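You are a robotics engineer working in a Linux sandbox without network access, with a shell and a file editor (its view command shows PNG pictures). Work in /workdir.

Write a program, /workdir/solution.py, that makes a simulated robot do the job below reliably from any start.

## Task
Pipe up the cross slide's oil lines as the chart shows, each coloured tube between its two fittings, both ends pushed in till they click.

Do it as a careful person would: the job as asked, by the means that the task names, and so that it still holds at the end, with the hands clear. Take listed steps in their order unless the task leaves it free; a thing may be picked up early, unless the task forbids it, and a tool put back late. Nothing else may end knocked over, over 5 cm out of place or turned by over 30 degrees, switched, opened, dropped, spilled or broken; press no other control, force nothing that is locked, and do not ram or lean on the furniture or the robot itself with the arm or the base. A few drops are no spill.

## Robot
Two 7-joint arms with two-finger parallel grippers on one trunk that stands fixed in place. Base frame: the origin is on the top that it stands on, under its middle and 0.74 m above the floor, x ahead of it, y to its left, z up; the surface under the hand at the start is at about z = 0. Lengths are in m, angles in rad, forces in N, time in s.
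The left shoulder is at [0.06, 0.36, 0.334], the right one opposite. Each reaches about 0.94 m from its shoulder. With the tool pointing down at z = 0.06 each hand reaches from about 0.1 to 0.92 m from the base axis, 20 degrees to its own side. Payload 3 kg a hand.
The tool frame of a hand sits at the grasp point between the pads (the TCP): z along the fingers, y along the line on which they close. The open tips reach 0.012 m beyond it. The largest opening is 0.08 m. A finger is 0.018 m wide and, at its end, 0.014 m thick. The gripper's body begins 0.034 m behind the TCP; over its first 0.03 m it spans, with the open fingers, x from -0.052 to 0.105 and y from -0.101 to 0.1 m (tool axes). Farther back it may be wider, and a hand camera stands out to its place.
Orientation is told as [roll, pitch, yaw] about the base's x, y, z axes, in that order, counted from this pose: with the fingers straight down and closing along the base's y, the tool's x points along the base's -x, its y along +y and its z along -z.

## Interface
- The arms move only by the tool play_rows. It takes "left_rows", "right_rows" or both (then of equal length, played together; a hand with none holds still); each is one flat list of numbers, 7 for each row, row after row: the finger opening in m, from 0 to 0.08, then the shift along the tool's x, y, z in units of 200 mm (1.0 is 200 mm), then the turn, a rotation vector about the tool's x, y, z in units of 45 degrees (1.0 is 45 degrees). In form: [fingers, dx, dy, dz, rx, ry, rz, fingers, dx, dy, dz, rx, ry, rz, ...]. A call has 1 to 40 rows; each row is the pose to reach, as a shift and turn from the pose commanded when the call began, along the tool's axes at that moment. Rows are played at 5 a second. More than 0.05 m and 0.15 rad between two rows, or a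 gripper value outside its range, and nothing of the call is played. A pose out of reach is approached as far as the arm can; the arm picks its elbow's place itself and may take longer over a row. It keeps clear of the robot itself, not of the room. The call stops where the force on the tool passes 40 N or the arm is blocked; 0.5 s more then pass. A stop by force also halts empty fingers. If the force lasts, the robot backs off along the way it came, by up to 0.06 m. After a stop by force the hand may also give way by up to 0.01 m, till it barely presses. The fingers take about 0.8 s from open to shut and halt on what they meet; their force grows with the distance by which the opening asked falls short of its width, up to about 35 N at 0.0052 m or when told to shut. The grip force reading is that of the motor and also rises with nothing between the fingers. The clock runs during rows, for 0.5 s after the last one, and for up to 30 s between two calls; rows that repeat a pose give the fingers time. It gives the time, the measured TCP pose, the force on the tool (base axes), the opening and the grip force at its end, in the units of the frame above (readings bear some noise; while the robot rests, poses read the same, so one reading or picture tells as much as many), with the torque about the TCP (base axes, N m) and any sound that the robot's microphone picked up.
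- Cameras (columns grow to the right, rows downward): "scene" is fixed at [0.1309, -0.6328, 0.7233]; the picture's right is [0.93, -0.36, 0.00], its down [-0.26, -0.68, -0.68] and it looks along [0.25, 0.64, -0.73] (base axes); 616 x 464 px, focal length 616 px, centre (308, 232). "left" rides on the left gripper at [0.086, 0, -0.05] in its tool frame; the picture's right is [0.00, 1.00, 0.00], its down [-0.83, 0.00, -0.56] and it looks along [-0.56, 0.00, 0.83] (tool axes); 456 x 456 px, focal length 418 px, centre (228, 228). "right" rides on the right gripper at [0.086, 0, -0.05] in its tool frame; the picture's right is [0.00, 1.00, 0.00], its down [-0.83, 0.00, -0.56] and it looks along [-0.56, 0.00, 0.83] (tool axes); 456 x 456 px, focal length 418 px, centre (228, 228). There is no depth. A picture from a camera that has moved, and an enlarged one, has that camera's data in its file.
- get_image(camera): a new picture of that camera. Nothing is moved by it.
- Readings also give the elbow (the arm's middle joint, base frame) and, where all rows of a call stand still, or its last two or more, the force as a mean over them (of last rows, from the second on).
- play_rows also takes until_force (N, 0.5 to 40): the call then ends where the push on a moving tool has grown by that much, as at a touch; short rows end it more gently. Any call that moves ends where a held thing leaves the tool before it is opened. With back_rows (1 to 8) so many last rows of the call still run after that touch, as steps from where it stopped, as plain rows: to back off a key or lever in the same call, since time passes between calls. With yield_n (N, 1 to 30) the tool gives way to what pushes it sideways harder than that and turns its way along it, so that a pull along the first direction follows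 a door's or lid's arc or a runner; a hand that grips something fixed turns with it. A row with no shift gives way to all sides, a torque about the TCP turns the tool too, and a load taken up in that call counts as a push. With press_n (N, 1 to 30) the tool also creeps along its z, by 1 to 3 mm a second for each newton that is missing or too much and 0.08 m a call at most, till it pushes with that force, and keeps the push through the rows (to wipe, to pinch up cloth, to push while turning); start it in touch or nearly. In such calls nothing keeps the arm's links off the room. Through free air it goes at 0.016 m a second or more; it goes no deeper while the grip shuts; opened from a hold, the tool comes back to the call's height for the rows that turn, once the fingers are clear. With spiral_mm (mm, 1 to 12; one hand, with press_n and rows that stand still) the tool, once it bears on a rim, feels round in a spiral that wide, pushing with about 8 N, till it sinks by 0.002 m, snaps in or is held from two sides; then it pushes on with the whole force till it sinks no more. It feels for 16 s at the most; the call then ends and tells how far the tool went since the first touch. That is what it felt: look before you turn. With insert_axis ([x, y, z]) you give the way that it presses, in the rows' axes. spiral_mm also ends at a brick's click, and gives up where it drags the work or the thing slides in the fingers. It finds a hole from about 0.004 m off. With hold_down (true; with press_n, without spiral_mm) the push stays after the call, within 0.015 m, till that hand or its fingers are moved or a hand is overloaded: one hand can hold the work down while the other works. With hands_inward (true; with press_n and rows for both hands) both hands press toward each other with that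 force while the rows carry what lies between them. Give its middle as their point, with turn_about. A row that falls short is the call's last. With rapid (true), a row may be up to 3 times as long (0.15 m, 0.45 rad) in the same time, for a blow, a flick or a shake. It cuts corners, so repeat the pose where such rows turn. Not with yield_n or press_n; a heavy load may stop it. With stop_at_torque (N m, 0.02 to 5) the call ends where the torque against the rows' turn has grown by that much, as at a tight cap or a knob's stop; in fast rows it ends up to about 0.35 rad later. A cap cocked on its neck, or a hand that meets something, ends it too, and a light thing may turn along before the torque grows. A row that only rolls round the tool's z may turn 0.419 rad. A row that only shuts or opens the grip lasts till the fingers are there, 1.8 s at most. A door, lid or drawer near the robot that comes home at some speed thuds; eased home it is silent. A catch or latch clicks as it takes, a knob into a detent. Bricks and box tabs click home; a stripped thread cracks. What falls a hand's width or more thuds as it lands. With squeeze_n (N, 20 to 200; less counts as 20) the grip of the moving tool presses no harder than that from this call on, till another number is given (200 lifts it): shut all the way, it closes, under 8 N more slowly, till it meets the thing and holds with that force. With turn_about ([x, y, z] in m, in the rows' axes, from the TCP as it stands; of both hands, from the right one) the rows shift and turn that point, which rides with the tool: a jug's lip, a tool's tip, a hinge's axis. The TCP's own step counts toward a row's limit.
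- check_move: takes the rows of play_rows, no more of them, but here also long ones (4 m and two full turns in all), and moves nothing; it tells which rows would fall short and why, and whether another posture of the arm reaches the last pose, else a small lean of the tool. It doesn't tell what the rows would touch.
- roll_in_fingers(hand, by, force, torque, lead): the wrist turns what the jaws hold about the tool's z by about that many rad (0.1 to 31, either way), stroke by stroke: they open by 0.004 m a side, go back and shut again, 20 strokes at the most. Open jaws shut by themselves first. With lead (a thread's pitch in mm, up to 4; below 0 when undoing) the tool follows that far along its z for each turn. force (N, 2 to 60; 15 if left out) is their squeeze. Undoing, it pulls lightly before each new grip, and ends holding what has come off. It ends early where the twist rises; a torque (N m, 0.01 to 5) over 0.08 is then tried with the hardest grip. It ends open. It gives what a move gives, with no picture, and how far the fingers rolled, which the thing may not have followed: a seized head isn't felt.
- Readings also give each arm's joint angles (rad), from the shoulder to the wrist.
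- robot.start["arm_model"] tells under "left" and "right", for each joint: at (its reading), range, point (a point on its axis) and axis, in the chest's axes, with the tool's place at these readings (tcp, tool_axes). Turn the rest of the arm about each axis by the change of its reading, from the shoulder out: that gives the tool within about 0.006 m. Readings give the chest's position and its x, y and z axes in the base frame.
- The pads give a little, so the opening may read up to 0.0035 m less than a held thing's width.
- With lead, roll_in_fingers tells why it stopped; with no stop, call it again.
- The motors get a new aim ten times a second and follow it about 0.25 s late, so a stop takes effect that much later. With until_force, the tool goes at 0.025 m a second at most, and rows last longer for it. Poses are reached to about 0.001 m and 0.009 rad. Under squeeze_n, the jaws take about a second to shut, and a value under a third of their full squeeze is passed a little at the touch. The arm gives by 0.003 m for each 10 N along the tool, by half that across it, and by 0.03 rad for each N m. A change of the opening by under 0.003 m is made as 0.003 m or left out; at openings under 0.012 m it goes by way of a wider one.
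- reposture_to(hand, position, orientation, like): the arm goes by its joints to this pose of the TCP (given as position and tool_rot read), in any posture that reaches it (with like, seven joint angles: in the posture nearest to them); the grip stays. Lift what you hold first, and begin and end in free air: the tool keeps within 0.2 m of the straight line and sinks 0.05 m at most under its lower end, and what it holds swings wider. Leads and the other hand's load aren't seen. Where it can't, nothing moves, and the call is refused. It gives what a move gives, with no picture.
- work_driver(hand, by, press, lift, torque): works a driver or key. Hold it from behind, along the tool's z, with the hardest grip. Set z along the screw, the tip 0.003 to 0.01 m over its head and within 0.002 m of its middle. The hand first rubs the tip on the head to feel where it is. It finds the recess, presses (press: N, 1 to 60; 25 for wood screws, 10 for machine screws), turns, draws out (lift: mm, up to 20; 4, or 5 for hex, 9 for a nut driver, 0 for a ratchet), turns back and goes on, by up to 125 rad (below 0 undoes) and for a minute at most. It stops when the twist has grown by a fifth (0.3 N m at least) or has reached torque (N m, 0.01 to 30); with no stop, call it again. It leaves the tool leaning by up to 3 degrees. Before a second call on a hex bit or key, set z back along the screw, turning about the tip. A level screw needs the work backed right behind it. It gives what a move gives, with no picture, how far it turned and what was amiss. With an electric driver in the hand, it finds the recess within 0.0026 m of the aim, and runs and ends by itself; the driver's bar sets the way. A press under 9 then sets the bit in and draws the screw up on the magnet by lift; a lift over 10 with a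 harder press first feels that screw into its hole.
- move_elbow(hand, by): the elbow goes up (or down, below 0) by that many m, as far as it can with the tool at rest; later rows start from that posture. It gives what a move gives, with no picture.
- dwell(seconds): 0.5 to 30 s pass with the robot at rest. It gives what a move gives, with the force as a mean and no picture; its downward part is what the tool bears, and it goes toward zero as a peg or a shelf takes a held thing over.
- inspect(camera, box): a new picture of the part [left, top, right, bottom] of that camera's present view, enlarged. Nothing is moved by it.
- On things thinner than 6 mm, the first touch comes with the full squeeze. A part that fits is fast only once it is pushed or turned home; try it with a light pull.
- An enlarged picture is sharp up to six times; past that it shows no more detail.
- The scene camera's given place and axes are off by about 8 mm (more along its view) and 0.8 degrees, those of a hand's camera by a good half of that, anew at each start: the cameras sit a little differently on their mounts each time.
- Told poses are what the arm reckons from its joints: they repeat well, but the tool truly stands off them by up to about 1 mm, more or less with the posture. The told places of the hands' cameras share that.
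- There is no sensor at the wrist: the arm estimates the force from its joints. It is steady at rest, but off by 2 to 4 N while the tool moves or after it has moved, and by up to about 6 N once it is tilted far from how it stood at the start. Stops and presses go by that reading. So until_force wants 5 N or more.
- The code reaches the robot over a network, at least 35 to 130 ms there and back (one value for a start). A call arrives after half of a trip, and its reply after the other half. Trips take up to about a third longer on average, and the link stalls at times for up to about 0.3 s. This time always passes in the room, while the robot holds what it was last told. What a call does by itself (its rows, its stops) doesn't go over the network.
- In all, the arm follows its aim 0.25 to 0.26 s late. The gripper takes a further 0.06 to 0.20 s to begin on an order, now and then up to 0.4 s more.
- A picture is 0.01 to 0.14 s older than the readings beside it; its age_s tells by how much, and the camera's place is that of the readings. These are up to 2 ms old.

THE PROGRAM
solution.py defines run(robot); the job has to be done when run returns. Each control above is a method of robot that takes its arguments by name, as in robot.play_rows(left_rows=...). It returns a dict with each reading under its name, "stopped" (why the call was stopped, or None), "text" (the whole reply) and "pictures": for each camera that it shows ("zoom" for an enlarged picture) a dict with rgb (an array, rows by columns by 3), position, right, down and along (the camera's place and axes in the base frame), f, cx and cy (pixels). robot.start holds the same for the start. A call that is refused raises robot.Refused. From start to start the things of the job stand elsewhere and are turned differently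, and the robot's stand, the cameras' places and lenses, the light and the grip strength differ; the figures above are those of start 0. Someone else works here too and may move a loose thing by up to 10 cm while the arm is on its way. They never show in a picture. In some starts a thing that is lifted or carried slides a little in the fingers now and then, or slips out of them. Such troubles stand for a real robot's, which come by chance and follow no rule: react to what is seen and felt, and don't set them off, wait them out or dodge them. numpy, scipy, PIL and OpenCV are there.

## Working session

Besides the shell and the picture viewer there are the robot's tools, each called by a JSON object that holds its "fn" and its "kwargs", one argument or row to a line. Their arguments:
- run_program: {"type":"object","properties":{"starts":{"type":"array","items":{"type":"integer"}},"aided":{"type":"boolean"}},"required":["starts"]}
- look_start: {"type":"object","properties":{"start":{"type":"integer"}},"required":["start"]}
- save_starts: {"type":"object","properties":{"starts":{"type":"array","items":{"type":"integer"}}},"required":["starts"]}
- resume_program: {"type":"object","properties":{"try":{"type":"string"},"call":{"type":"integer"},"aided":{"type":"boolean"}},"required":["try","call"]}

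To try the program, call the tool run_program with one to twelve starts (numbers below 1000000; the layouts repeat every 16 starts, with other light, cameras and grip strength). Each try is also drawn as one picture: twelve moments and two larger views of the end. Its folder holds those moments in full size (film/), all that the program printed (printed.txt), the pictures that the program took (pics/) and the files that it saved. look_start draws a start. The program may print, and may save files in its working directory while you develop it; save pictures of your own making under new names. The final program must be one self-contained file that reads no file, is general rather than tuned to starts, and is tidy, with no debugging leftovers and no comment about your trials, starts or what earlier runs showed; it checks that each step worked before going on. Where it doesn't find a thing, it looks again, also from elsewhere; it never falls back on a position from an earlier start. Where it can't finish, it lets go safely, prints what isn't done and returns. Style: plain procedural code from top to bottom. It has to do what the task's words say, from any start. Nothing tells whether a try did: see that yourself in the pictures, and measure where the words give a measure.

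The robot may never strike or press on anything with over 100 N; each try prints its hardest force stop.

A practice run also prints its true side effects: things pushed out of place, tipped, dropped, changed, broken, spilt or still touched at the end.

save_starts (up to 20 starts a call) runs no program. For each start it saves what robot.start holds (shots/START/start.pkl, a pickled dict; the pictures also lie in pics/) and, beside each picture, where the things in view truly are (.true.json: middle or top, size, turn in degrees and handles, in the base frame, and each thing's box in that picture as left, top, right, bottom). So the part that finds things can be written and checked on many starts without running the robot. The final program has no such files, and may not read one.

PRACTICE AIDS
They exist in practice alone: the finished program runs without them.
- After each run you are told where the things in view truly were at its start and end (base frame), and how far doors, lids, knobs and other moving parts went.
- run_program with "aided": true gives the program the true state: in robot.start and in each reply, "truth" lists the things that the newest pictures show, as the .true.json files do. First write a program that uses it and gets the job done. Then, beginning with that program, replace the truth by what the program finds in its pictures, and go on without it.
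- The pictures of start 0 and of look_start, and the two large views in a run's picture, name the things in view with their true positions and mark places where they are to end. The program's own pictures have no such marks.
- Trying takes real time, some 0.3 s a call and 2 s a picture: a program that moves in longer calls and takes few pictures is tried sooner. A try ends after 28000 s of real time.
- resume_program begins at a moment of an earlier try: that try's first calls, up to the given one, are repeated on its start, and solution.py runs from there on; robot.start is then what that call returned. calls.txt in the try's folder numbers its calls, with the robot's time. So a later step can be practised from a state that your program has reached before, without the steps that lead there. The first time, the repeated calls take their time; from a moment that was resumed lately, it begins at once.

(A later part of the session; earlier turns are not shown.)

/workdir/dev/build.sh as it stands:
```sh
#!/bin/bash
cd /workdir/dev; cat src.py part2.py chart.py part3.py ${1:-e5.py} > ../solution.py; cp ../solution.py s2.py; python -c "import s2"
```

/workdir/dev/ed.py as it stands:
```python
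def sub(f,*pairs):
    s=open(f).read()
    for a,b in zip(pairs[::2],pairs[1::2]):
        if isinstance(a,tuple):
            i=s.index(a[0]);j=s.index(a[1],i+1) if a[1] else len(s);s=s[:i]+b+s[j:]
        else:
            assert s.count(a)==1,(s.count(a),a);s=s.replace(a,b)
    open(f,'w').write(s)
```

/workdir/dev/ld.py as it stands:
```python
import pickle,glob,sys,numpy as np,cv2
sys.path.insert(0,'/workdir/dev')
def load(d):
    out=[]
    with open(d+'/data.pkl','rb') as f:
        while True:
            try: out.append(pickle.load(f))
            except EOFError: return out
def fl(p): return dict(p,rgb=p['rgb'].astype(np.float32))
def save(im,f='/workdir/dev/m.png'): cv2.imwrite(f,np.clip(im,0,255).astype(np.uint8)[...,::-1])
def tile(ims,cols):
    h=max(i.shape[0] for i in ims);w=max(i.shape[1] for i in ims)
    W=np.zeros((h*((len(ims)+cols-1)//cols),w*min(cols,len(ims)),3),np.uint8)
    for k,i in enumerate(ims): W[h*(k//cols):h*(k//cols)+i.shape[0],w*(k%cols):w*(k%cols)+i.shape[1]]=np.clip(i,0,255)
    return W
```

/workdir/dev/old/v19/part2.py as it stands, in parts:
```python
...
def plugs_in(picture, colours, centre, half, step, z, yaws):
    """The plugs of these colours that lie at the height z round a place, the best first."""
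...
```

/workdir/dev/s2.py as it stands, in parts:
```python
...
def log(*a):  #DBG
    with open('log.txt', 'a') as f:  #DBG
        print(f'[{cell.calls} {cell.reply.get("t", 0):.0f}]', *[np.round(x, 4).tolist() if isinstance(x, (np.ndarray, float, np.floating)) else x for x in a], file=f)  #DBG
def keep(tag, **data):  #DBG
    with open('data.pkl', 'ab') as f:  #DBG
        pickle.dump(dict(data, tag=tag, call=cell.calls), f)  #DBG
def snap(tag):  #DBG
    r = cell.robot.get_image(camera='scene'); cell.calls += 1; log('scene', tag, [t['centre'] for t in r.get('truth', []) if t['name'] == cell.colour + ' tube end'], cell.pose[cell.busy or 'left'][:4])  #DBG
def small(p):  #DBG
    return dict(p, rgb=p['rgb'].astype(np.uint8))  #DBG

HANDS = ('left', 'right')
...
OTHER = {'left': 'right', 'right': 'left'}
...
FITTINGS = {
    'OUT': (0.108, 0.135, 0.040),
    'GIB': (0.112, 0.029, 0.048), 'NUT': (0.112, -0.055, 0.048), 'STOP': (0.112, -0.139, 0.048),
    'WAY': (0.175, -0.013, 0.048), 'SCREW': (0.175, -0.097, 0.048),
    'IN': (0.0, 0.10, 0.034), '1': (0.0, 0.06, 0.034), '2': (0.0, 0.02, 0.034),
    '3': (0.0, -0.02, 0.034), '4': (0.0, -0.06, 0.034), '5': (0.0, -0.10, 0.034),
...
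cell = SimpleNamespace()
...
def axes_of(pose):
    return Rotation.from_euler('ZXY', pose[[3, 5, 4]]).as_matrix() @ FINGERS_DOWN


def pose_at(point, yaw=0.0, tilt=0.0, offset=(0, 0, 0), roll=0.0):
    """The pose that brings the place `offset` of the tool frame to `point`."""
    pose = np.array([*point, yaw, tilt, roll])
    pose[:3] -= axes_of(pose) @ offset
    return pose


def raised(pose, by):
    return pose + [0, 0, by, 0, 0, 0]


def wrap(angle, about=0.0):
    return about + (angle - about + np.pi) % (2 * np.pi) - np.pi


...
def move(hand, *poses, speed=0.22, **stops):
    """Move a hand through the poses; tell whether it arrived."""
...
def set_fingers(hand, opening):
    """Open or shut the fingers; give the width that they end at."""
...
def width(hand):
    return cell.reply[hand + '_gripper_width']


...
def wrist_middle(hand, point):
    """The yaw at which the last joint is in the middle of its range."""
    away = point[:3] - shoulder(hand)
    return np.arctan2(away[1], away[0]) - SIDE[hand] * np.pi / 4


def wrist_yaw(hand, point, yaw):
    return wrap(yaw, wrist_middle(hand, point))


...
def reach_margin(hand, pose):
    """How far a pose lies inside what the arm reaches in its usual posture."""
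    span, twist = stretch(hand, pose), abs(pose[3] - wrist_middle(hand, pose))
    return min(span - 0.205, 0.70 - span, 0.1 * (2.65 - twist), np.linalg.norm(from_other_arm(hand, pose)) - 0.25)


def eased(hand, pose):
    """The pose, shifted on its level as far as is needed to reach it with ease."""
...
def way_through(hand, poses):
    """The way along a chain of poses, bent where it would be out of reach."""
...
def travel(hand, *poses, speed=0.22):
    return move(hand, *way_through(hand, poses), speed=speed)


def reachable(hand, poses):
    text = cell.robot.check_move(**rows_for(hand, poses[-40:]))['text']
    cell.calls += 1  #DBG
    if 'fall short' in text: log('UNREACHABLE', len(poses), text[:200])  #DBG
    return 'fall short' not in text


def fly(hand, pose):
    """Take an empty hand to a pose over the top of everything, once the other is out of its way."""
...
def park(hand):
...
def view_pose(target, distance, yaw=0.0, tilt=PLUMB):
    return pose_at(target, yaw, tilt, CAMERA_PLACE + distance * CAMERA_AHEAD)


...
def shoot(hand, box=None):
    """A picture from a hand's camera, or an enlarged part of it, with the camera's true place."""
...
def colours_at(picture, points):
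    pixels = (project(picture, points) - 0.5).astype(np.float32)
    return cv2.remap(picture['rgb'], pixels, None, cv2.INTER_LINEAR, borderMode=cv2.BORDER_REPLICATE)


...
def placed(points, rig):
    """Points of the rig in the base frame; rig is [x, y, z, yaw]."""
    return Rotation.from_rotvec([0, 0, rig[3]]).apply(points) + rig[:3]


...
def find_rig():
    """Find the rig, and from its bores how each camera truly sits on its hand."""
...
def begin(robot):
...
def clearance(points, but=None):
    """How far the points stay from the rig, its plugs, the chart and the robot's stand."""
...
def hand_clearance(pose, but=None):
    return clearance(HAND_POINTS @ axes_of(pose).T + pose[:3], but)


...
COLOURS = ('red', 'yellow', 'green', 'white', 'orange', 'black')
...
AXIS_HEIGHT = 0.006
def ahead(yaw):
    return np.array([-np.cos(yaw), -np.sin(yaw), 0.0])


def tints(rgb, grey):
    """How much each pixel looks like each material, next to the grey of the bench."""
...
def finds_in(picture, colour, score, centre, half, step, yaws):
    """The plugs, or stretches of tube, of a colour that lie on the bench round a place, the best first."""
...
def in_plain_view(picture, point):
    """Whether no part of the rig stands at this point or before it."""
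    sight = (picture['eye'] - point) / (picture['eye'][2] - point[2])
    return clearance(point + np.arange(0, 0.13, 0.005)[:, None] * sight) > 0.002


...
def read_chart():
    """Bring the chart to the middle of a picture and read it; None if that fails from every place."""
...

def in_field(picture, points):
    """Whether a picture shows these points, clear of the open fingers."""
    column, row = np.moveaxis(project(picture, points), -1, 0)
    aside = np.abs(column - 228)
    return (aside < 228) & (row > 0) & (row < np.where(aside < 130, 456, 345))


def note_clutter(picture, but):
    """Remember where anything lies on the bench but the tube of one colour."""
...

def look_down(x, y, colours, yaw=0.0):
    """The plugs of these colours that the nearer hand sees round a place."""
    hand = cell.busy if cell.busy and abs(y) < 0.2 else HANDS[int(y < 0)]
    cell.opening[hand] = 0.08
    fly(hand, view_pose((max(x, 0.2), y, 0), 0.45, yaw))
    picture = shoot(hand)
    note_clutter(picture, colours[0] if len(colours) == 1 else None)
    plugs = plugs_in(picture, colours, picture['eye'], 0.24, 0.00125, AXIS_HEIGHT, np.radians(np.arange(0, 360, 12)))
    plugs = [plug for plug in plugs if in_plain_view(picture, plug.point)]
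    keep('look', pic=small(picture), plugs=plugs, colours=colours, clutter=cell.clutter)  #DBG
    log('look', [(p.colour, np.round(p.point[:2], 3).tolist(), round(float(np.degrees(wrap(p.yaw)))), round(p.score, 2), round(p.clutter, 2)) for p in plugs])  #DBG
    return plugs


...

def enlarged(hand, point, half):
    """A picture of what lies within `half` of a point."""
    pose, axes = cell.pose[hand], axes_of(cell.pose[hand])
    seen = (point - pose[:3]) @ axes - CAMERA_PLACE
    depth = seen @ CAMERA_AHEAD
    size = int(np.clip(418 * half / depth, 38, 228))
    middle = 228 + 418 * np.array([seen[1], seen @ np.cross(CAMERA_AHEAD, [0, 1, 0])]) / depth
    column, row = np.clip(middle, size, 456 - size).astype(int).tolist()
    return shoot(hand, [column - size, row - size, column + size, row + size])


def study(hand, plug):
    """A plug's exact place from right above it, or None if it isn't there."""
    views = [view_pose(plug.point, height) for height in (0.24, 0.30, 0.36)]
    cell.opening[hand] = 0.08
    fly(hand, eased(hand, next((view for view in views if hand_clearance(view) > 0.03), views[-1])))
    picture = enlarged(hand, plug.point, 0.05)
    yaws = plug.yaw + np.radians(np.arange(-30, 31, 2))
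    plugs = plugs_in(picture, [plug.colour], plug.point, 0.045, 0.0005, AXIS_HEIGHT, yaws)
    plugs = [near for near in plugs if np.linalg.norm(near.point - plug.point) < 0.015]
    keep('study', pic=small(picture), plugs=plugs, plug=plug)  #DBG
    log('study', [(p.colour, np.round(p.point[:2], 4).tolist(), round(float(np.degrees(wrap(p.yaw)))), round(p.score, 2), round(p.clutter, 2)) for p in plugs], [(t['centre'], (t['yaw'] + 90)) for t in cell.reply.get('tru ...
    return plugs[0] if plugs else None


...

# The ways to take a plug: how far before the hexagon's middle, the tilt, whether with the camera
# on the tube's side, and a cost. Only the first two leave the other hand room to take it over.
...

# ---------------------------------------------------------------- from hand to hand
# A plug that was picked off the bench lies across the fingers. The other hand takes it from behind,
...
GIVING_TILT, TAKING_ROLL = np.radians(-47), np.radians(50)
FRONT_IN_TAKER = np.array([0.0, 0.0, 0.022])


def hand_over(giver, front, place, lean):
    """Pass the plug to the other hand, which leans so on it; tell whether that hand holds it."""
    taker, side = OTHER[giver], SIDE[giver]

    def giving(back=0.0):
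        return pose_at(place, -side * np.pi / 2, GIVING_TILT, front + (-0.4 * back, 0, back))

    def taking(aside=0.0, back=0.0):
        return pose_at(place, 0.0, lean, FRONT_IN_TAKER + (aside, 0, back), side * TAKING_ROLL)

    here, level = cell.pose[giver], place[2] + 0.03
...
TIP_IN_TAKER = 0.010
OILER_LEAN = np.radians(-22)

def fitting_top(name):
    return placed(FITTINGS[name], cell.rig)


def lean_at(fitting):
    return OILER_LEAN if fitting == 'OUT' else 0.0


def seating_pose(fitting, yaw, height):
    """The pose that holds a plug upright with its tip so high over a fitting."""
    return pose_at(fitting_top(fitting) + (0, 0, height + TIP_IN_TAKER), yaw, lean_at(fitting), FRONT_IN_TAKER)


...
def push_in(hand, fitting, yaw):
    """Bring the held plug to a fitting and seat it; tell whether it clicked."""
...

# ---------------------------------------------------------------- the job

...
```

```bash
cd /workdir/dev; python - <<'E'
from ed import sub
sub('part3.py',
('def look_down(','def enlarged('),'''def look_down(x, y, yaw=0.0, colour=None):
    """A picture from straight above a place, taken by the nearer hand."""
    hand = cell.busy if cell.busy and abs(y) < 0.2 else HANDS[int(y < 0)]
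    cell.opening[hand] = 0.08
    fly(hand, eased(hand, view_pose((max(x, 0.2), y, 0), 0.45, yaw)))
    picture = shoot(hand)
    note_clutter(picture, colour)
    keep('look', pic=small(picture), colour=colour, clutter=cell.clutter)  #DBG
    return picture


def on_bench(picture, colour, score=plug_score):
    finds = finds_in(picture, colour, score, picture['eye'], 0.24, 0.00125, np.radians(np.arange(0, 360, 12)))
    finds = [find for find in finds if in_field(picture, find.point) and in_plain_view(picture, find.point)]
    log('see', colour, score.__name__, [(np.round(p.point[:2], 3).tolist(), round(float(np.degrees(wrap(p.yaw)))), round(p.score, 2), round(p.clutter, 2)) for p in finds[:4]])  #DBG
    return finds


def survey():
    """Where on the bench the best plug of each colour lies."""
    way = -1 if cell.busy == 'left' else 1
    pictures = [look_down(0.30, cell.rig[1] + way * aside) for aside in SURVEY_ASIDES]
    plugs = sorted((plug for picture in pictures for colour in COLOURS for plug in on_bench(picture, colour)), key=lambda plug: plug.score)
    return {colour: cell.rig[:3] for colour in COLOURS} | {plug.colour: plug.point for plug in plugs}


''',
"\n\ndef in_field(","\n\nSURVEY_ASIDES = (-0.42, -0.14, 0.14, 0.42)\n\n\ndef in_field(",
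"plugs = plugs_in(picture, [plug.colour], plug.point, 0.045, 0.0005, AXIS_HEIGHT, yaws)","plugs = finds_in(picture, plug.colour, plug_score, plug.point, 0.045, 0.0005, yaws)",
('# The ways to take a plug','# ---------------------------------------------------------------- from hand'),'''# A grasp: how far before the hexagon's middle, the tilt, the turn from the plug's own yaw, and a cost.
# A giving grasp leaves the other hand room to take the plug over; the rest serve to shift it.
Grasp = namedtuple('Grasp', 'forward tilt turn cost')
GIVING_GRASPS = (Grasp(0.0125, 0.0, 0.0, 0.0), Grasp(0.0105, 0.25, 0.0, 0.5))
SHIFTING_GRASPS = tuple(Grasp(-0.002, tilt, flip + skew, 1.4 + 0.5 * tilt + 0.15 * flip + 0.7 * abs(skew))
                        for tilt, flip, skew in product((0.0, 0.35, 0.7), (0.0, np.pi), (0.0, -0.35, 0.35, -0.7, 0.7)))
PICK_OPENING = 0.026
FRONT_IN_TAKER = np.array([0.0, 0.0, 0.022])
HANGING_LENGTH, HANGING_OFFSET = 0.30, 0.035


def grasp_pose(hand, find, grasp):
    point = find.point + grasp.forward * ahead(find.yaw)
    point[2] = 0.0114 * np.cos(grasp.tilt) + 0.009 * np.sin(grasp.tilt) + (0.002 if find.is_plug else 0.0005)
    return pose_at(point, wrist_yaw(hand, point, find.yaw + grasp.turn), grasp.tilt)


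def extra_opening(grasp):
    return 0.02 * abs(np.sin(grasp.turn))


def low_margin(hand, pose, rise=0.02):
    """The margin of reach at a pose and on the way down to it."""
    return min(reach_margin(hand, pose), reach_margin(hand, raised(pose, rise)))


def givers_for(fitting):
    """The hands whose partner can bring a plug to this fitting."""
    return [hand for hand in HANDS if low_margin(OTHER[hand], seating_pose(fitting, 0.0, 0.0), 0.04) > 0]


def choose_grasp(finds, fitting):
    """The cheapest find, hand and grasp for which there is room and reach, or None."""
    options, givers = [], givers_for(fitting)
    for find, hand in product(finds, HANDS):
        failed = [(who, how) for point, who, how in cell.failures if np.linalg.norm(find.point - point) < 0.02]
        for grasp in GIVING_GRASPS * (find.is_plug and hand in givers) + SHIFTING_GRASPS:
            margin = low_margin(hand, grasp_pose(hand, find, grasp))
            cost = grasp.cost + 2 * find.clutter - 2 * find.score + 50 * max(0.015 - margin, 0) + 0.5 * len(failed)
            if margin > 0 and len(failed) < 3 and (hand, grasp) not in failed:
                options.append((cost + 0.7 * sum(who == hand for who, _ in failed), find, hand, grasp))
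    for _, find, hand, grasp in sorted(options, key=lambda option: option[0]):
        pose = grasp_pose(hand, find, grasp)
        if all(hand_clearance(near) > 0.002 + extra_opening(grasp) / 2 for near in (pose, eased(hand, raised(pose, 0.04)))):
            log('grasp', hand, np.round(grasp, 3), pose[:5], 'room', hand_clearance(pose), 'reach', low_margin(hand, pose))  #DBG
            return find, hand, grasp
    return None


def holding(hand, grasp=None):
    """Whether the fingers are shut on a plug; with a shifting grasp, on any part of a tube."""
    return 0.001 < width(hand) < 0.025 if grasp in SHIFTING_GRASPS else 0.010 < width(hand) < 0.0145


def let_go(hand):
    set_fingers(hand, PICK_OPENING)
    here = cell.pose[hand]
    move(hand, raised(here, 0.025), speed=0.1)
    travel(hand, eased(hand, raised(here, 0.14)), speed=0.15)


def pick(hand, find, grasp):
    """Take a find and lift it; give the place of the hexagon's front in the hand, or None."""
    if find.is_plug:
        find = study(hand, find)
        if find is None:
            return None
    else:
        fly(hand, eased(hand, view_pose(find.point, 0.36)))
    here, pose = cell.pose[hand], grasp_pose(hand, find, grasp)
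    near, over = (eased(hand, raised(pose, by)) for by in (0.04, 0.11))
    height = max(here[2], over[2]) + 0.07 * (hand_clearance(near) < 0.06)
    turning = [pose_at((*here[:2], height), here[3]), pose_at((*over[:2], height), pose[3])]
    way = way_through(hand, [*turning, over, near]) + [raised(pose, 0.018)]
    cell.opening[hand] = PICK_OPENING + extra_opening(grasp)
    if not reachable(hand, way + [pose]):
        return None
    if move(hand, *way, speed=0.15):
        move(hand, pose, speed=0.03, until_force=9)
    if np.linalg.norm(cell.pose[hand][:3] - pose[:3]) < 0.005:
        set_fingers(hand, 0.0)
        front = (find.point + 0.011 * ahead(find.yaw) - cell.pose[hand][:3]) @ axes_of(cell.pose[hand])
        if holding(hand, grasp):
            move(hand, raised(pose, 0.018), near, over, speed=0.12)
            if holding(hand, grasp):
                return front
    let_go(hand)
    return None


def laying_pose(hand, spot, grasp):
    """The pose that lays a plug on a spot; with no grasp, the plug stands on end in the fingers."""
    if grasp is None:
        return pose_at(spot.point + (0, 0, 0.008), wrist_yaw(hand, spot.point, spot.yaw + np.pi), -0.45, FRONT_IN_TAKER)
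    aligned = grasp._replace(tilt=0.0, turn=np.pi * round(grasp.turn / np.pi))
    return raised(grasp_pose(hand, spot, aligned), 0.002 + 0.022 * np.sin(grasp.tilt))


def hanging_pose(hand, spot, fitting):
    """The pose from which the far end of a hanging tube touches down just beyond a spot."""
    point = spot.point + 0.06 * ahead(spot.yaw) + (0, 0, HANGING_LENGTH)
    middle = wrist_middle(hand, point)
    yaw = 0.0 if fitting == 'OUT' else np.clip(np.clip(wrap(spot.yaw), -1.0, 1.0), middle - 2.4, middle + 2.4)
    return pose_at(point - HANGING_OFFSET * ahead(yaw), yaw, lean_at(fitting))


def free_spot(origin, distances, turns, fitting, carrier, carrying, spare):
    """A clear place round `origin` at which a plug is easy to pick up for this fitting.

    The carrier must reach the pose `carrying(spot)`; `spare` is how much room the place should have.
    """
    clutter, options = cKDTree(cell.clutter), []
    for way, distance, turn in product(np.radians(np.arange(-180, 180, 8)), distances, turns):
        spot = SimpleNamespace(point=np.r_[origin[:2], AXIS_HEIGHT] + distance * ahead(way), yaw=way + turn, is_plug=True)
        lane = spot.point + np.arange(-0.06, spare + 0.011, 0.02)[:, None] * ahead(spot.yaw)
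        room = min(clearance(lane), 0.50 - np.abs(lane[:, 1] - cell.rig[1]).max(), lane[:, 0].min() - 0.06, spare)
        reach, giver = max((low_margin(hand, grasp_pose(hand, spot, GIVING_GRASPS[0])), hand) for hand in givers_for(fitting))
        merit = min(clutter.query(lane)[0].min(), 0.05) + room + 5 * min(room, 0) + min(reach, spare) + 3 * min(reach, 0.005)
        merit += 5 * min(low_margin(carrier, carrying(spot)), 0.005) - 0.1 * abs(distance - distances[0]) - 0.015 * abs(turn)
        spot.why = np.round([reach, low_margin(carrier, carrying(spot)), clutter.query(lane)[0].min(), room, distance, turn], 3).tolist()  #DBG
        options.append((merit, grasp_pose(giver, spot, GIVING_GRASPS[0]), spot))
    options = sorted(options, key=lambda option: -option[0])[:40]
    spot = max(options, key=lambda option: option[0] + 2 * min(hand_clearance(option[1]), 0.03))[2]
    log('spot', spot.point[:2], round(float(np.degrees(wrap(spot.yaw)))), spot.why)  #DBG
    return spot


def put_down(hand, grasp, origin, distances, fitting):
    """Lay what the hand holds on a free spot round `origin`; give that place."""
    spot = free_spot(origin, distances, (0.0, -0.6, 0.6), fitting, hand, lambda spot: laying_pose(hand, spot, grasp), 0.03)
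    here, pose = cell.pose[hand], laying_pose(hand, spot, grasp)
    while hand_clearance(pose) < 0.005:
        pose = raised(pose, 0.005)
    upright = [pose_at((*end[:2], max(here[2], 0.16)), end[3]) for end in (here, pose)]
    if travel(hand, *upright, eased(hand, raised(pose, 0.04)), speed=0.15) and move(hand, raised(pose, 0.015), speed=0.08):
        move(hand, pose, speed=0.03, until_force=7)
    let_go(hand)
    snap('put')  #DBG
    return spot.point


def lay_out(hand, fitting):
    """With the tube hanging from an upright plug, trail its far end onto the bench; give that place."""
    top = fitting_top(fitting)
    spot = free_spot(top, (0.25,), (0.0,), cell.partner[fitting], hand, lambda spot: hanging_pose(hand, spot, fitting), 0.07)
    start = hanging_pose(hand, spot, fitting)
    travel(hand, eased(hand, raised(start, 0.1)), eased(hand, raised(start, 0.03)), speed=0.15)
    snap('hang')  #DBG
    touched = start - np.r_[0.06 * ahead(spot.yaw), 0, 0, 0]
    travel(hand, start, raised(touched, -0.05), eased(hand, seating_pose(fitting, start[3], 0.09)), speed=0.1)
    snap('laid')  #DBG
    return spot.point


''',
"FRONT_IN_TAKER = np.array([0.0, 0.0, 0.022])\n\n\ndef hand_over","\n\ndef hand_over",
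"OILER_LEAN = np.radians(-22)","OILER_LEAN = np.radians(-20)",
('# ---------------------------------------------------------------- the job',None),'''def pull_out(fitting):
    """Take a seated plug out again and lift the tube clear; give the hand that holds it, or None."""
    seat = cell.seated[fitting]
    hand, yaw = seat.hand, seat.yaw
    cell.opening[hand] = PICK_OPENING
    if fly(hand, eased(hand, seating_pose(fitting, yaw, 0.10))) and move(hand, seating_pose(fitting, yaw, 0.03), speed=0.08):
        move(hand, seating_pose(fitting, yaw, -TIP_IN_TAKER), speed=0.03, until_force=15)
        set_fingers(hand, 0.0)
    if not 0.010 < width(hand) < 0.018:
        let_go(hand)
        return None
    move(hand, seating_pose(fitting, yaw, 0.03), speed=0.04)
    travel(hand, eased(hand, seating_pose(fitting, yaw, 0.38)), speed=0.1)
    del cell.seated[fitting]
    return hand


def plug_share(picture, fitting, colour):
    """How much the place of a seated plug's hexagon shows this colour."""
    top = fitting_top(fitting)
    across = np.cross(top - picture['eye'], (0, 0, 1))
    aside, up = np.meshgrid(np.linspace(-0.004, 0.004, 9), np.linspace(0.002, 0.016, 15))
    points = top + aside[..., None] * across / np.linalg.norm(across) + up[..., None] * (0, 0, 1)
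    return np.clip(tints(colours_at(picture, points), np.median(picture['rgb'], (0, 1)))[colour], 0, 1).mean()


def check_seats():
    """Look at the fittings from three sides, and forget the plugs that are no longer in them."""
    hand, pictures = cell.busy or 'right', []
    cell.opening[hand] = 0.08
    for yaw, tilt in ((-0.6, -0.1), (0.0, 0.1), (0.6, -0.1)):
        fly(hand, eased(hand, view_pose(placed((0.07, 0, 0.05), cell.rig), 0.33, yaw, tilt)))
        pictures.append(shoot(hand))
    keep('check', pics=[small(p) for p in pictures], seated={n: s.colour for n, s in cell.seated.items()}, rig=cell.rig, truth=cell.reply.get('truth'))  #DBG
    log('CHECK', {n: [round(float(plug_share(p, n, s.colour)), 2) for p in pictures] for n, s in cell.seated.items()})  #DBG
    for fitting, seat in list(cell.seated.items()):
        if np.mean([plug_share(picture, fitting, seat.colour) for picture in pictures]) < 0.12:
            del cell.seated[fitting]
    cell.popped = False


# ---------------------------------------------------------------- the job

def find_grasp(colour, fitting, anchor):
    """A way to take a loose plug, or else the tube: first where it should be, then from all round."""
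    place, around = cell.places[colour], (fitting_top(anchor)[1] + np.array([-0.2, 0, 0.2]) if anchor else cell.rig[1] + SURVEY_ASIDES)
    views = [(x, y, yaw) for x, yaw in ((0.28, 0.0), (0.42, 0.5)) for y in sorted(around, key=lambda y: abs(y - place[1]))]
    for x, y, yaw in [(*place[:2], 0.0), *views[:3 if anchor else None]]:
        picture = look_down(x, y, yaw, colour)
        plugs = [plug for plug in on_bench(picture, colour) if not anchor or np.linalg.norm(plug.point - fitting_top(anchor)) < 0.36]
        choice = choose_grasp(plugs[:1 if anchor else 2], fitting)
        if not choice and not anchor:
            stretches = [find for find in on_bench(picture, colour, tube_score) if abs(find.point[1] - cell.rig[1]) < 0.55]
            choice = choose_grasp([find for find in stretches if find.score > 0.5][:8], fitting)
        if choice:
            return choice
    return None


def passing_place(anchor):
    """Where to change hands: high enough for a free tube to hang, or just behind the end that is seated."""
    if anchor is None:
        return np.array([cell.rig[0] - 0.03, 0.0, 0.48])
    x, y, z = fitting_top(anchor)
    y = np.clip(y, -0.08, 0.22)
    return np.array([max(x + 0.05, 0.37 + 0.4 * max(y - 0.1, 0)), y, z + 0.18])


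def insert(hand, colour, fitting, anchor):
    """Seat the plug that a hand holds upright; lay it down again if it won't go in."""
    if anchor is None:
        cell.places[colour] = lay_out(hand, fitting)
    yaw = cell.pose[hand][3] if anchor is None else 0.0
    if holding(hand) and push_in(hand, fitting, yaw):
        cell.seated[fitting] = SimpleNamespace(colour=colour, hand=hand, yaw=yaw)
    elif width(hand) > 0.001:
        cell.places[colour] = put_down(hand, None, fitting_top(anchor or fitting), (0.22, 0.18, 0.25), fitting)
    else:
        let_go(hand)


def fit_end(colour, fitting, anchor):
    """One try at bringing a loose end of a tube into a fitting; `anchor` holds its other end, if any does."""
    choice = find_grasp(colour, fitting, anchor)
    if choice is None:
        cell.failures.clear()
        hand = anchor and pull_out(anchor)
        if hand:
            insert(hand, colour, anchor, None)
        return
    find, giver, grasp = choice
    cell.places[colour] = find.point
    front = pick(giver, find, grasp)
    if front is None:
        cell.failures.append((find.point, giver, grasp))
    elif grasp in SHIFTING_GRASPS:
        distances = (0.22, 0.18, 0.25) if find.is_plug else (0.28, 0.22, 0.34)
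        cell.places[colour] = put_down(giver, grasp, fitting_top(anchor) if anchor else find.point, distances, fitting)
    elif hand_over(giver, front, passing_place(anchor), lean_at(fitting)):
        insert(OTHER[giver], colour, fitting, anchor)
    else:
        hand, origin = cell.busy, fitting_top(anchor) if anchor else passing_place(None)
        if width(hand) > 0.001:
            cell.places[colour] = put_down(hand, grasp if hand == giver else None, origin, (0.22, 0.18, 0.25), fitting)
        else:
            cell.places[colour] = origin
            let_go(hand)


def connect(colour, ends):
    """Seat both ends of a tube, the one at the oiler or else the one at the manifold first."""
    for _ in range(12):
        empty = [name for name in ends if name not in cell.seated]
        if not empty:
            break
        cell.colour = colour; log('=====', colour, empty[0])  #DBG
        fit_end(colour, empty[0], next((name for name in ends if name in cell.seated), None))
        print(colour[0] + empty[0] + '-+'[empty[0] in cell.seated] + str(round(cell.reply['t'])) + 'pop' * cell.popped, end=' ')  #DBG
        if cell.popped:
            check_seats()
        if cell.reply['t'] > LIMIT: return  #DBG
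''')
E
cat > e5.py <<'E'


LIMIT = 1400
def run(robot):
    begin(robot)
    for hand in HANDS:
        park(hand)
    log('empty', set_fingers('left', 0.0)); set_fingers('left', 0.08)
    find_rig()
    lines = {'red': ('OUT', 'IN'), 'yellow': ('1', 'WAY'), 'green': ('2', 'GIB'), 'white': ('3', 'NUT'), 'orange': ('4', 'STOP'), 'black': ('5', 'SCREW')}
    print('chart', read_chart() == lines, end=' ')
    cell.partner = {a: b for ends in lines.values() for a, b in (ends, ends[::-1])}
    cell.places = survey()
    for n, colour in enumerate(sorted(lines, key=lambda colour: abs(cell.places[colour][1] - cell.rig[1]))):
        connect(colour, lines[colour])
        if n % 2: check_seats()
        if cell.reply['t'] > LIMIT: break
    for hand in HANDS:
        park(hand)
    print('DONE', len(cell.seated))
E
./build.sh; cat > t13.py <<'E'
from ld import *
import s2,time
from s2 import *
s2.log=lambda *a:print(*[np.round(x,3).tolist() if isinstance(x,(np.ndarray,float,np.floating)) else x for x in a])
cell.seated={};cell.failures=[];cell.partner={'1':'WAY','OUT':'IN','5':'SCREW','IN':'OUT'}
for r,col,call in (('019_start7','yellow',156),('019_start4','red',196),('019_start4','orange',209),('019_start0','orange',177),('019_start0','yellow',32),('019_start0','black',122),('019_start1','white',None)):
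    L=load('/workdir/runs/'+r);cell.rig=[e for e in L if e['tag']=='rig'][0]['rig']
    e=[e for e in L if e['tag']=='look' and (e['call']==call or call is None and e['colours']==[col])][0];p=fl(e['pic']);cell.clutter=e['clutter']
    print('--',r,col);t=time.time()
    c=choose_grasp(on_bench(p,col)[:2],'1');print(round(time.time()-t,1))
    c=choose_grasp([f for f in on_bench(p,col,tube_score) if f.score>.5][:8],'1');print(round(time.time()-t,1))
for rig in ((.27,0),(.27,.1),(.32,.15)):
    cell.rig=np.r_[rig,0,0];cell.clutter=np.zeros((1,3));print('rig',rig,{f:[h[0] for h in givers_for(f)] for f in FITTINGS})
    for f in ('OUT','1','5'):
        for h in HANDS:
            print(f,h,end=' ');t=time.time();free_spot(fitting_top(f),(.25,),(0.,),cell.partner[f],h,lambda s:hanging_pose(h,s,f),.07)
print(time.time()-t);t=time.time();free_spot(fitting_top(f),(.22,.18,.25),(0.,-.6,.6),cell.partner[f],h,lambda s:laying_pose(h,s,None),.03);print(time.time()-t)
E
python t13.py
```

```text
-- 019_start7 yellow
see yellow plug_score [([0.43, 0.341], 12, 0.55, 0.14), ([0.445, 0.293], 12, 0.53, 0.82)]
grasp left [-0.002, 0.0, -0.7, 1.89] [0.432, 0.341, 0.013, -0.491, 0.0] room 0.017 reach 0.093
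0.8
see yellow tube_score [([0.556, 0.378], 24, 1.0, 0.05), ([0.523, 0.368], 12, 1.0, 0.01), ([0.526, 0.316], 12, 1.0, 0.11), ([0.48, 0.303], 12, 0.97, 0.81)]
grasp left [-0.002, 0.35, 0.35, 1.82] [0.465, 0.351, 0.014, 0.559, 0.35] room 0.006 reach 0.128
1.7
-- 019_start4 red
see red plug_score [([0.212, -0.085], 72, 0.65, 0.24)]
grasp right [0.012, 0.0, 0.0, 0.0] [0.208, -0.097, 0.013, 1.257, 0.0] room 0.002 reach 0.027
0.8
see red tube_score [([0.232, -0.029], 72, 0.99, 0.64), ([0.238, -0.0], 84, 0.99, 0.56), ([0.239, 0.038], 96, 0.97, 0.5), ([0.21, -0.084], 96, 0.45, 0.33)]
1.9
-- 019_start4 orange
see orange plug_score [([0.178, 0.351], 12, 0.6, 0.56), ([0.188, 0.301], 12, 0.59, 0.27)]
grasp right [-0.002, 0.7, 0.0, 1.75] [0.19, 0.301, 0.017, 0.209, 0.7] room 0.021 reach 0.014
0.7
see orange tube_score [([0.25, 0.314], 12, 1.0, 0.34), ([0.333, 0.331], 24, 1.0, 0.18), ([0.226, 0.309], 12, 1.0, 0.29), ([0.214, 0.358], 12, 1.0, 0.4)]
grasp right [-0.002, 0.0, 0.0, 1.4] [0.335, 0.331, 0.012, 0.419, 0.0] room 0.058 reach 0.026
1.6
-- 019_start0 orange
see orange plug_score [([0.201, 0.371], -12, 0.6, 0.28), ([0.186, 0.323], -12, 0.58, 0.19)]
grasp right [-0.002, 0.7, 0.0, 1.75] [0.188, 0.323, 0.017, -0.209, 0.7] room 0.007 reach 0.018
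0.8
see orange tube_score [([0.259, 0.311], 168, 1.0, 0.02), ([0.239, 0.361], 168, 1.0, 0.13), ([0.279, 0.353], 168, 1.0, 0.24), ([0.311, 0.296], 168, 0.99, 0.05)]
grasp right [-0.002, 0.0, 0.0, 1.4] [0.333, 0.345, 0.012, 0.0, 0.0] room 0.016 reach 0.023
1.5
-- 019_start0 yellow
see yellow plug_score [([0.193, 0.227], -36, 0.51, 0.12), ([0.227, 0.253], -24, 0.42, 0.36)]
grasp right [-0.002, 0.35, 0.0, 1.575] [0.229, 0.253, 0.016, -0.419, 0.35] room 0.009 reach 0.014
0.8
see yellow tube_score [([0.313, 0.292], 48, 1.0, 0.49), ([0.323, 0.267], 0, 0.98, 0.44), ([0.262, 0.261], 12, 0.94, 0.48), ([0.34, 0.27], 12, 0.93, 0.62)]
grasp right [-0.002, 0.0, 0.0, 1.4] [0.325, 0.267, 0.012, 0.0, 0.0] room 0.01 reach 0.031
1.6
-- 019_start0 black
see black plug_score [([0.148, -0.075], 0, 0.73, 0.05), ([0.148, -0.025], 0, 0.7, 0.05), ([0.291, 0.071], -96, 0.33, 0.64)]
grasp left [0.01, 0.25, 0.0, 0.5] [0.137, -0.075, 0.015, 0.0, 0.25] room 0.016 reach 0.047
0.8
see black tube_score [([0.241, -0.09], 168, 1.0, 0.04), ([0.258, -0.047], 168, 1.0, 0.39), ([0.259, -0.047], 168, 1.0, 0.39), ([0.26, -0.047], 168, 1.0, 0.39)]
grasp left [-0.002, 0.0, 0.0, 1.4] [0.239, -0.089, 0.012, -3.351, 0.0] room 0.014 reach 0.075
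1.8
-- 019_start1 white
see white plug_score [([0.175, 0.475], 12, 0.67, 0.26), ([0.19, 0.426], 12, 0.62, 0.2)]
grasp left [-0.002, 0.7, 0.0, 1.75] [0.192, 0.427, 0.017, 0.209, 0.7] room 0.021 reach 0.023
0.8
see white tube_score [([0.276, 0.509], 24, 0.97, 0.14), ([0.253, 0.445], 12, 0.97, 0.05), ([0.31, 0.52], 12, 0.97, 0.1), ([0.293, 0.458], 24, 0.94, 0.11)]
grasp left [-0.002, 0.0, 0.0, 1.4] [0.312, 0.521, 0.012, 0.209, 0.0] room 0.025 reach 0.025
1.6
rig (0.27, 0) {'OUT': ['l', 'r'], 'GIB': ['l', 'r'], 'NUT': ['l', 'r'], 'STOP': ['l', 'r'], 'WAY': ['l', 'r'], 'SCREW': ['l', 'r'], 'IN': ['l', 'r'], '1': ['l', 'r'], '2': ['l', 'r'], '3': ['l', 'r'], '4': ['l', 'r'], '5': ['l', 'r']}
OUT left spot [0.488, 0.36] -116 [0.139, 0.16, 0.553, 0.066, 0.25, 0.0]
OUT right spot [0.198, -0.039] 44 [0.061, 0.05, 0.169, 0.003, 0.25, 0.0]
1 left spot [0.38, 0.285] -116 [0.055, 0.129, 0.422, 0.063, 0.25, 0.0]
1 right spot [0.313, -0.186] 100 [0.028, 0.088, 0.329, 0.021, 0.25, 0.0]
5 left spot [0.313, 0.146] -100 [0.049, 0.104, 0.315, 0.021, 0.25, 0.0]
5 right spot [0.38, -0.325] 116 [0.05, 0.126, 0.445, 0.06, 0.25, 0.0]
rig (0.27, 0.1) {'OUT': ['l'], 'GIB': ['l', 'r'], 'NUT': ['l', 'r'], 'STOP': ['l', 'r'], 'WAY': ['l', 'r'], 'SCREW': ['l', 'r'], 'IN': ['l'], '1': ['l'], '2': ['l', 'r'], '3': ['l', 'r'], '4': ['l', 'r'], '5': ['l', 'r']}
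OUT left spot [0.488, 0.46] -116 [0.116, 0.183, 0.614, 0.066, 0.25, 0.0]
OUT right spot [0.176, 0.088] 36 [0.003, 0.054, 0.119, 0.02, 0.25, 0.0]
1 left spot [0.38, 0.385] -116 [0.051, 0.129, 0.484, 0.063, 0.25, 0.0]
1 right spot [0.176, -0.072] 68 [0.024, 0.063, 0.19, 0.045, 0.25, 0.0]
5 left spot [0.38, -0.225] 116 [0.07, 0.03, 0.392, 0.06, 0.25, 0.0]
5 right spot [0.38, -0.225] 116 [0.07, 0.14, 0.392, 0.06, 0.25, 0.0]
rig (0.32, 0.15) {'OUT': ['l', 'r'], 'GIB': ['l', 'r'], 'NUT': ['l', 'r'], 'STOP': ['l', 'r'], 'WAY': ['l', 'r'], 'SCREW': ['l', 'r'], 'IN': ['l'], '1': ['l', 'r'], '2': ['l', 'r'], '3': ['l', 'r'], '4': ['l', 'r'], '5': ['l', 'r']}
OUT left spot [0.538, 0.51] -116 [0.109, 0.223, 0.685, 0.066, 0.25, 0.0]
OUT right spot [0.226, 0.138] 36 [0.005, 0.019, 0.185, 0.02, 0.25, 0.0]
1 left spot [0.397, 0.448] -108 [0.077, 0.149, 0.544, 0.07, 0.25, 0.0]
1 right spot [0.195, -0.007] 60 [0.087, 0.117, 0.173, 0.069, 0.25, 0.0]
5 left spot [0.397, -0.188] 108 [0.098, 0.03, 0.401, 0.07, 0.25, 0.0]
5 right spot [0.397, -0.188] 108 [0.098, 0.158, 0.401, 0.07, 0.25, 0.0]
0.18120741844177246
spot [0.416, -0.148] 116 [0.133, 0.019, 0.401, 0.03, 0.22, 0.0]
0.6360032558441162
```

```bash
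cd /workdir/dev; python - <<'E'
from ed import sub
sub('part3.py',
'trail its far end onto the bench; give that place."""','trail its far end onto the bench; give that place and the hand\'s yaw."""',
"    snap('laid')  #DBG\n    return spot.point\n","    snap('laid')  #DBG\n    return spot.point, start[3]\n",
"""    if anchor is None:
        cell.places[colour] = lay_out(hand, fitting)
    yaw = cell.pose[hand][3] if anchor is None else 0.0
""","""    yaw = 0.0
    if anchor is None:
        cell.places[colour], yaw = lay_out(hand, fitting)
""",
"if find.score > 0.5][:8]","if find.score > 0.5][:20]")
E
./build.sh
```

```text
(no output)
```

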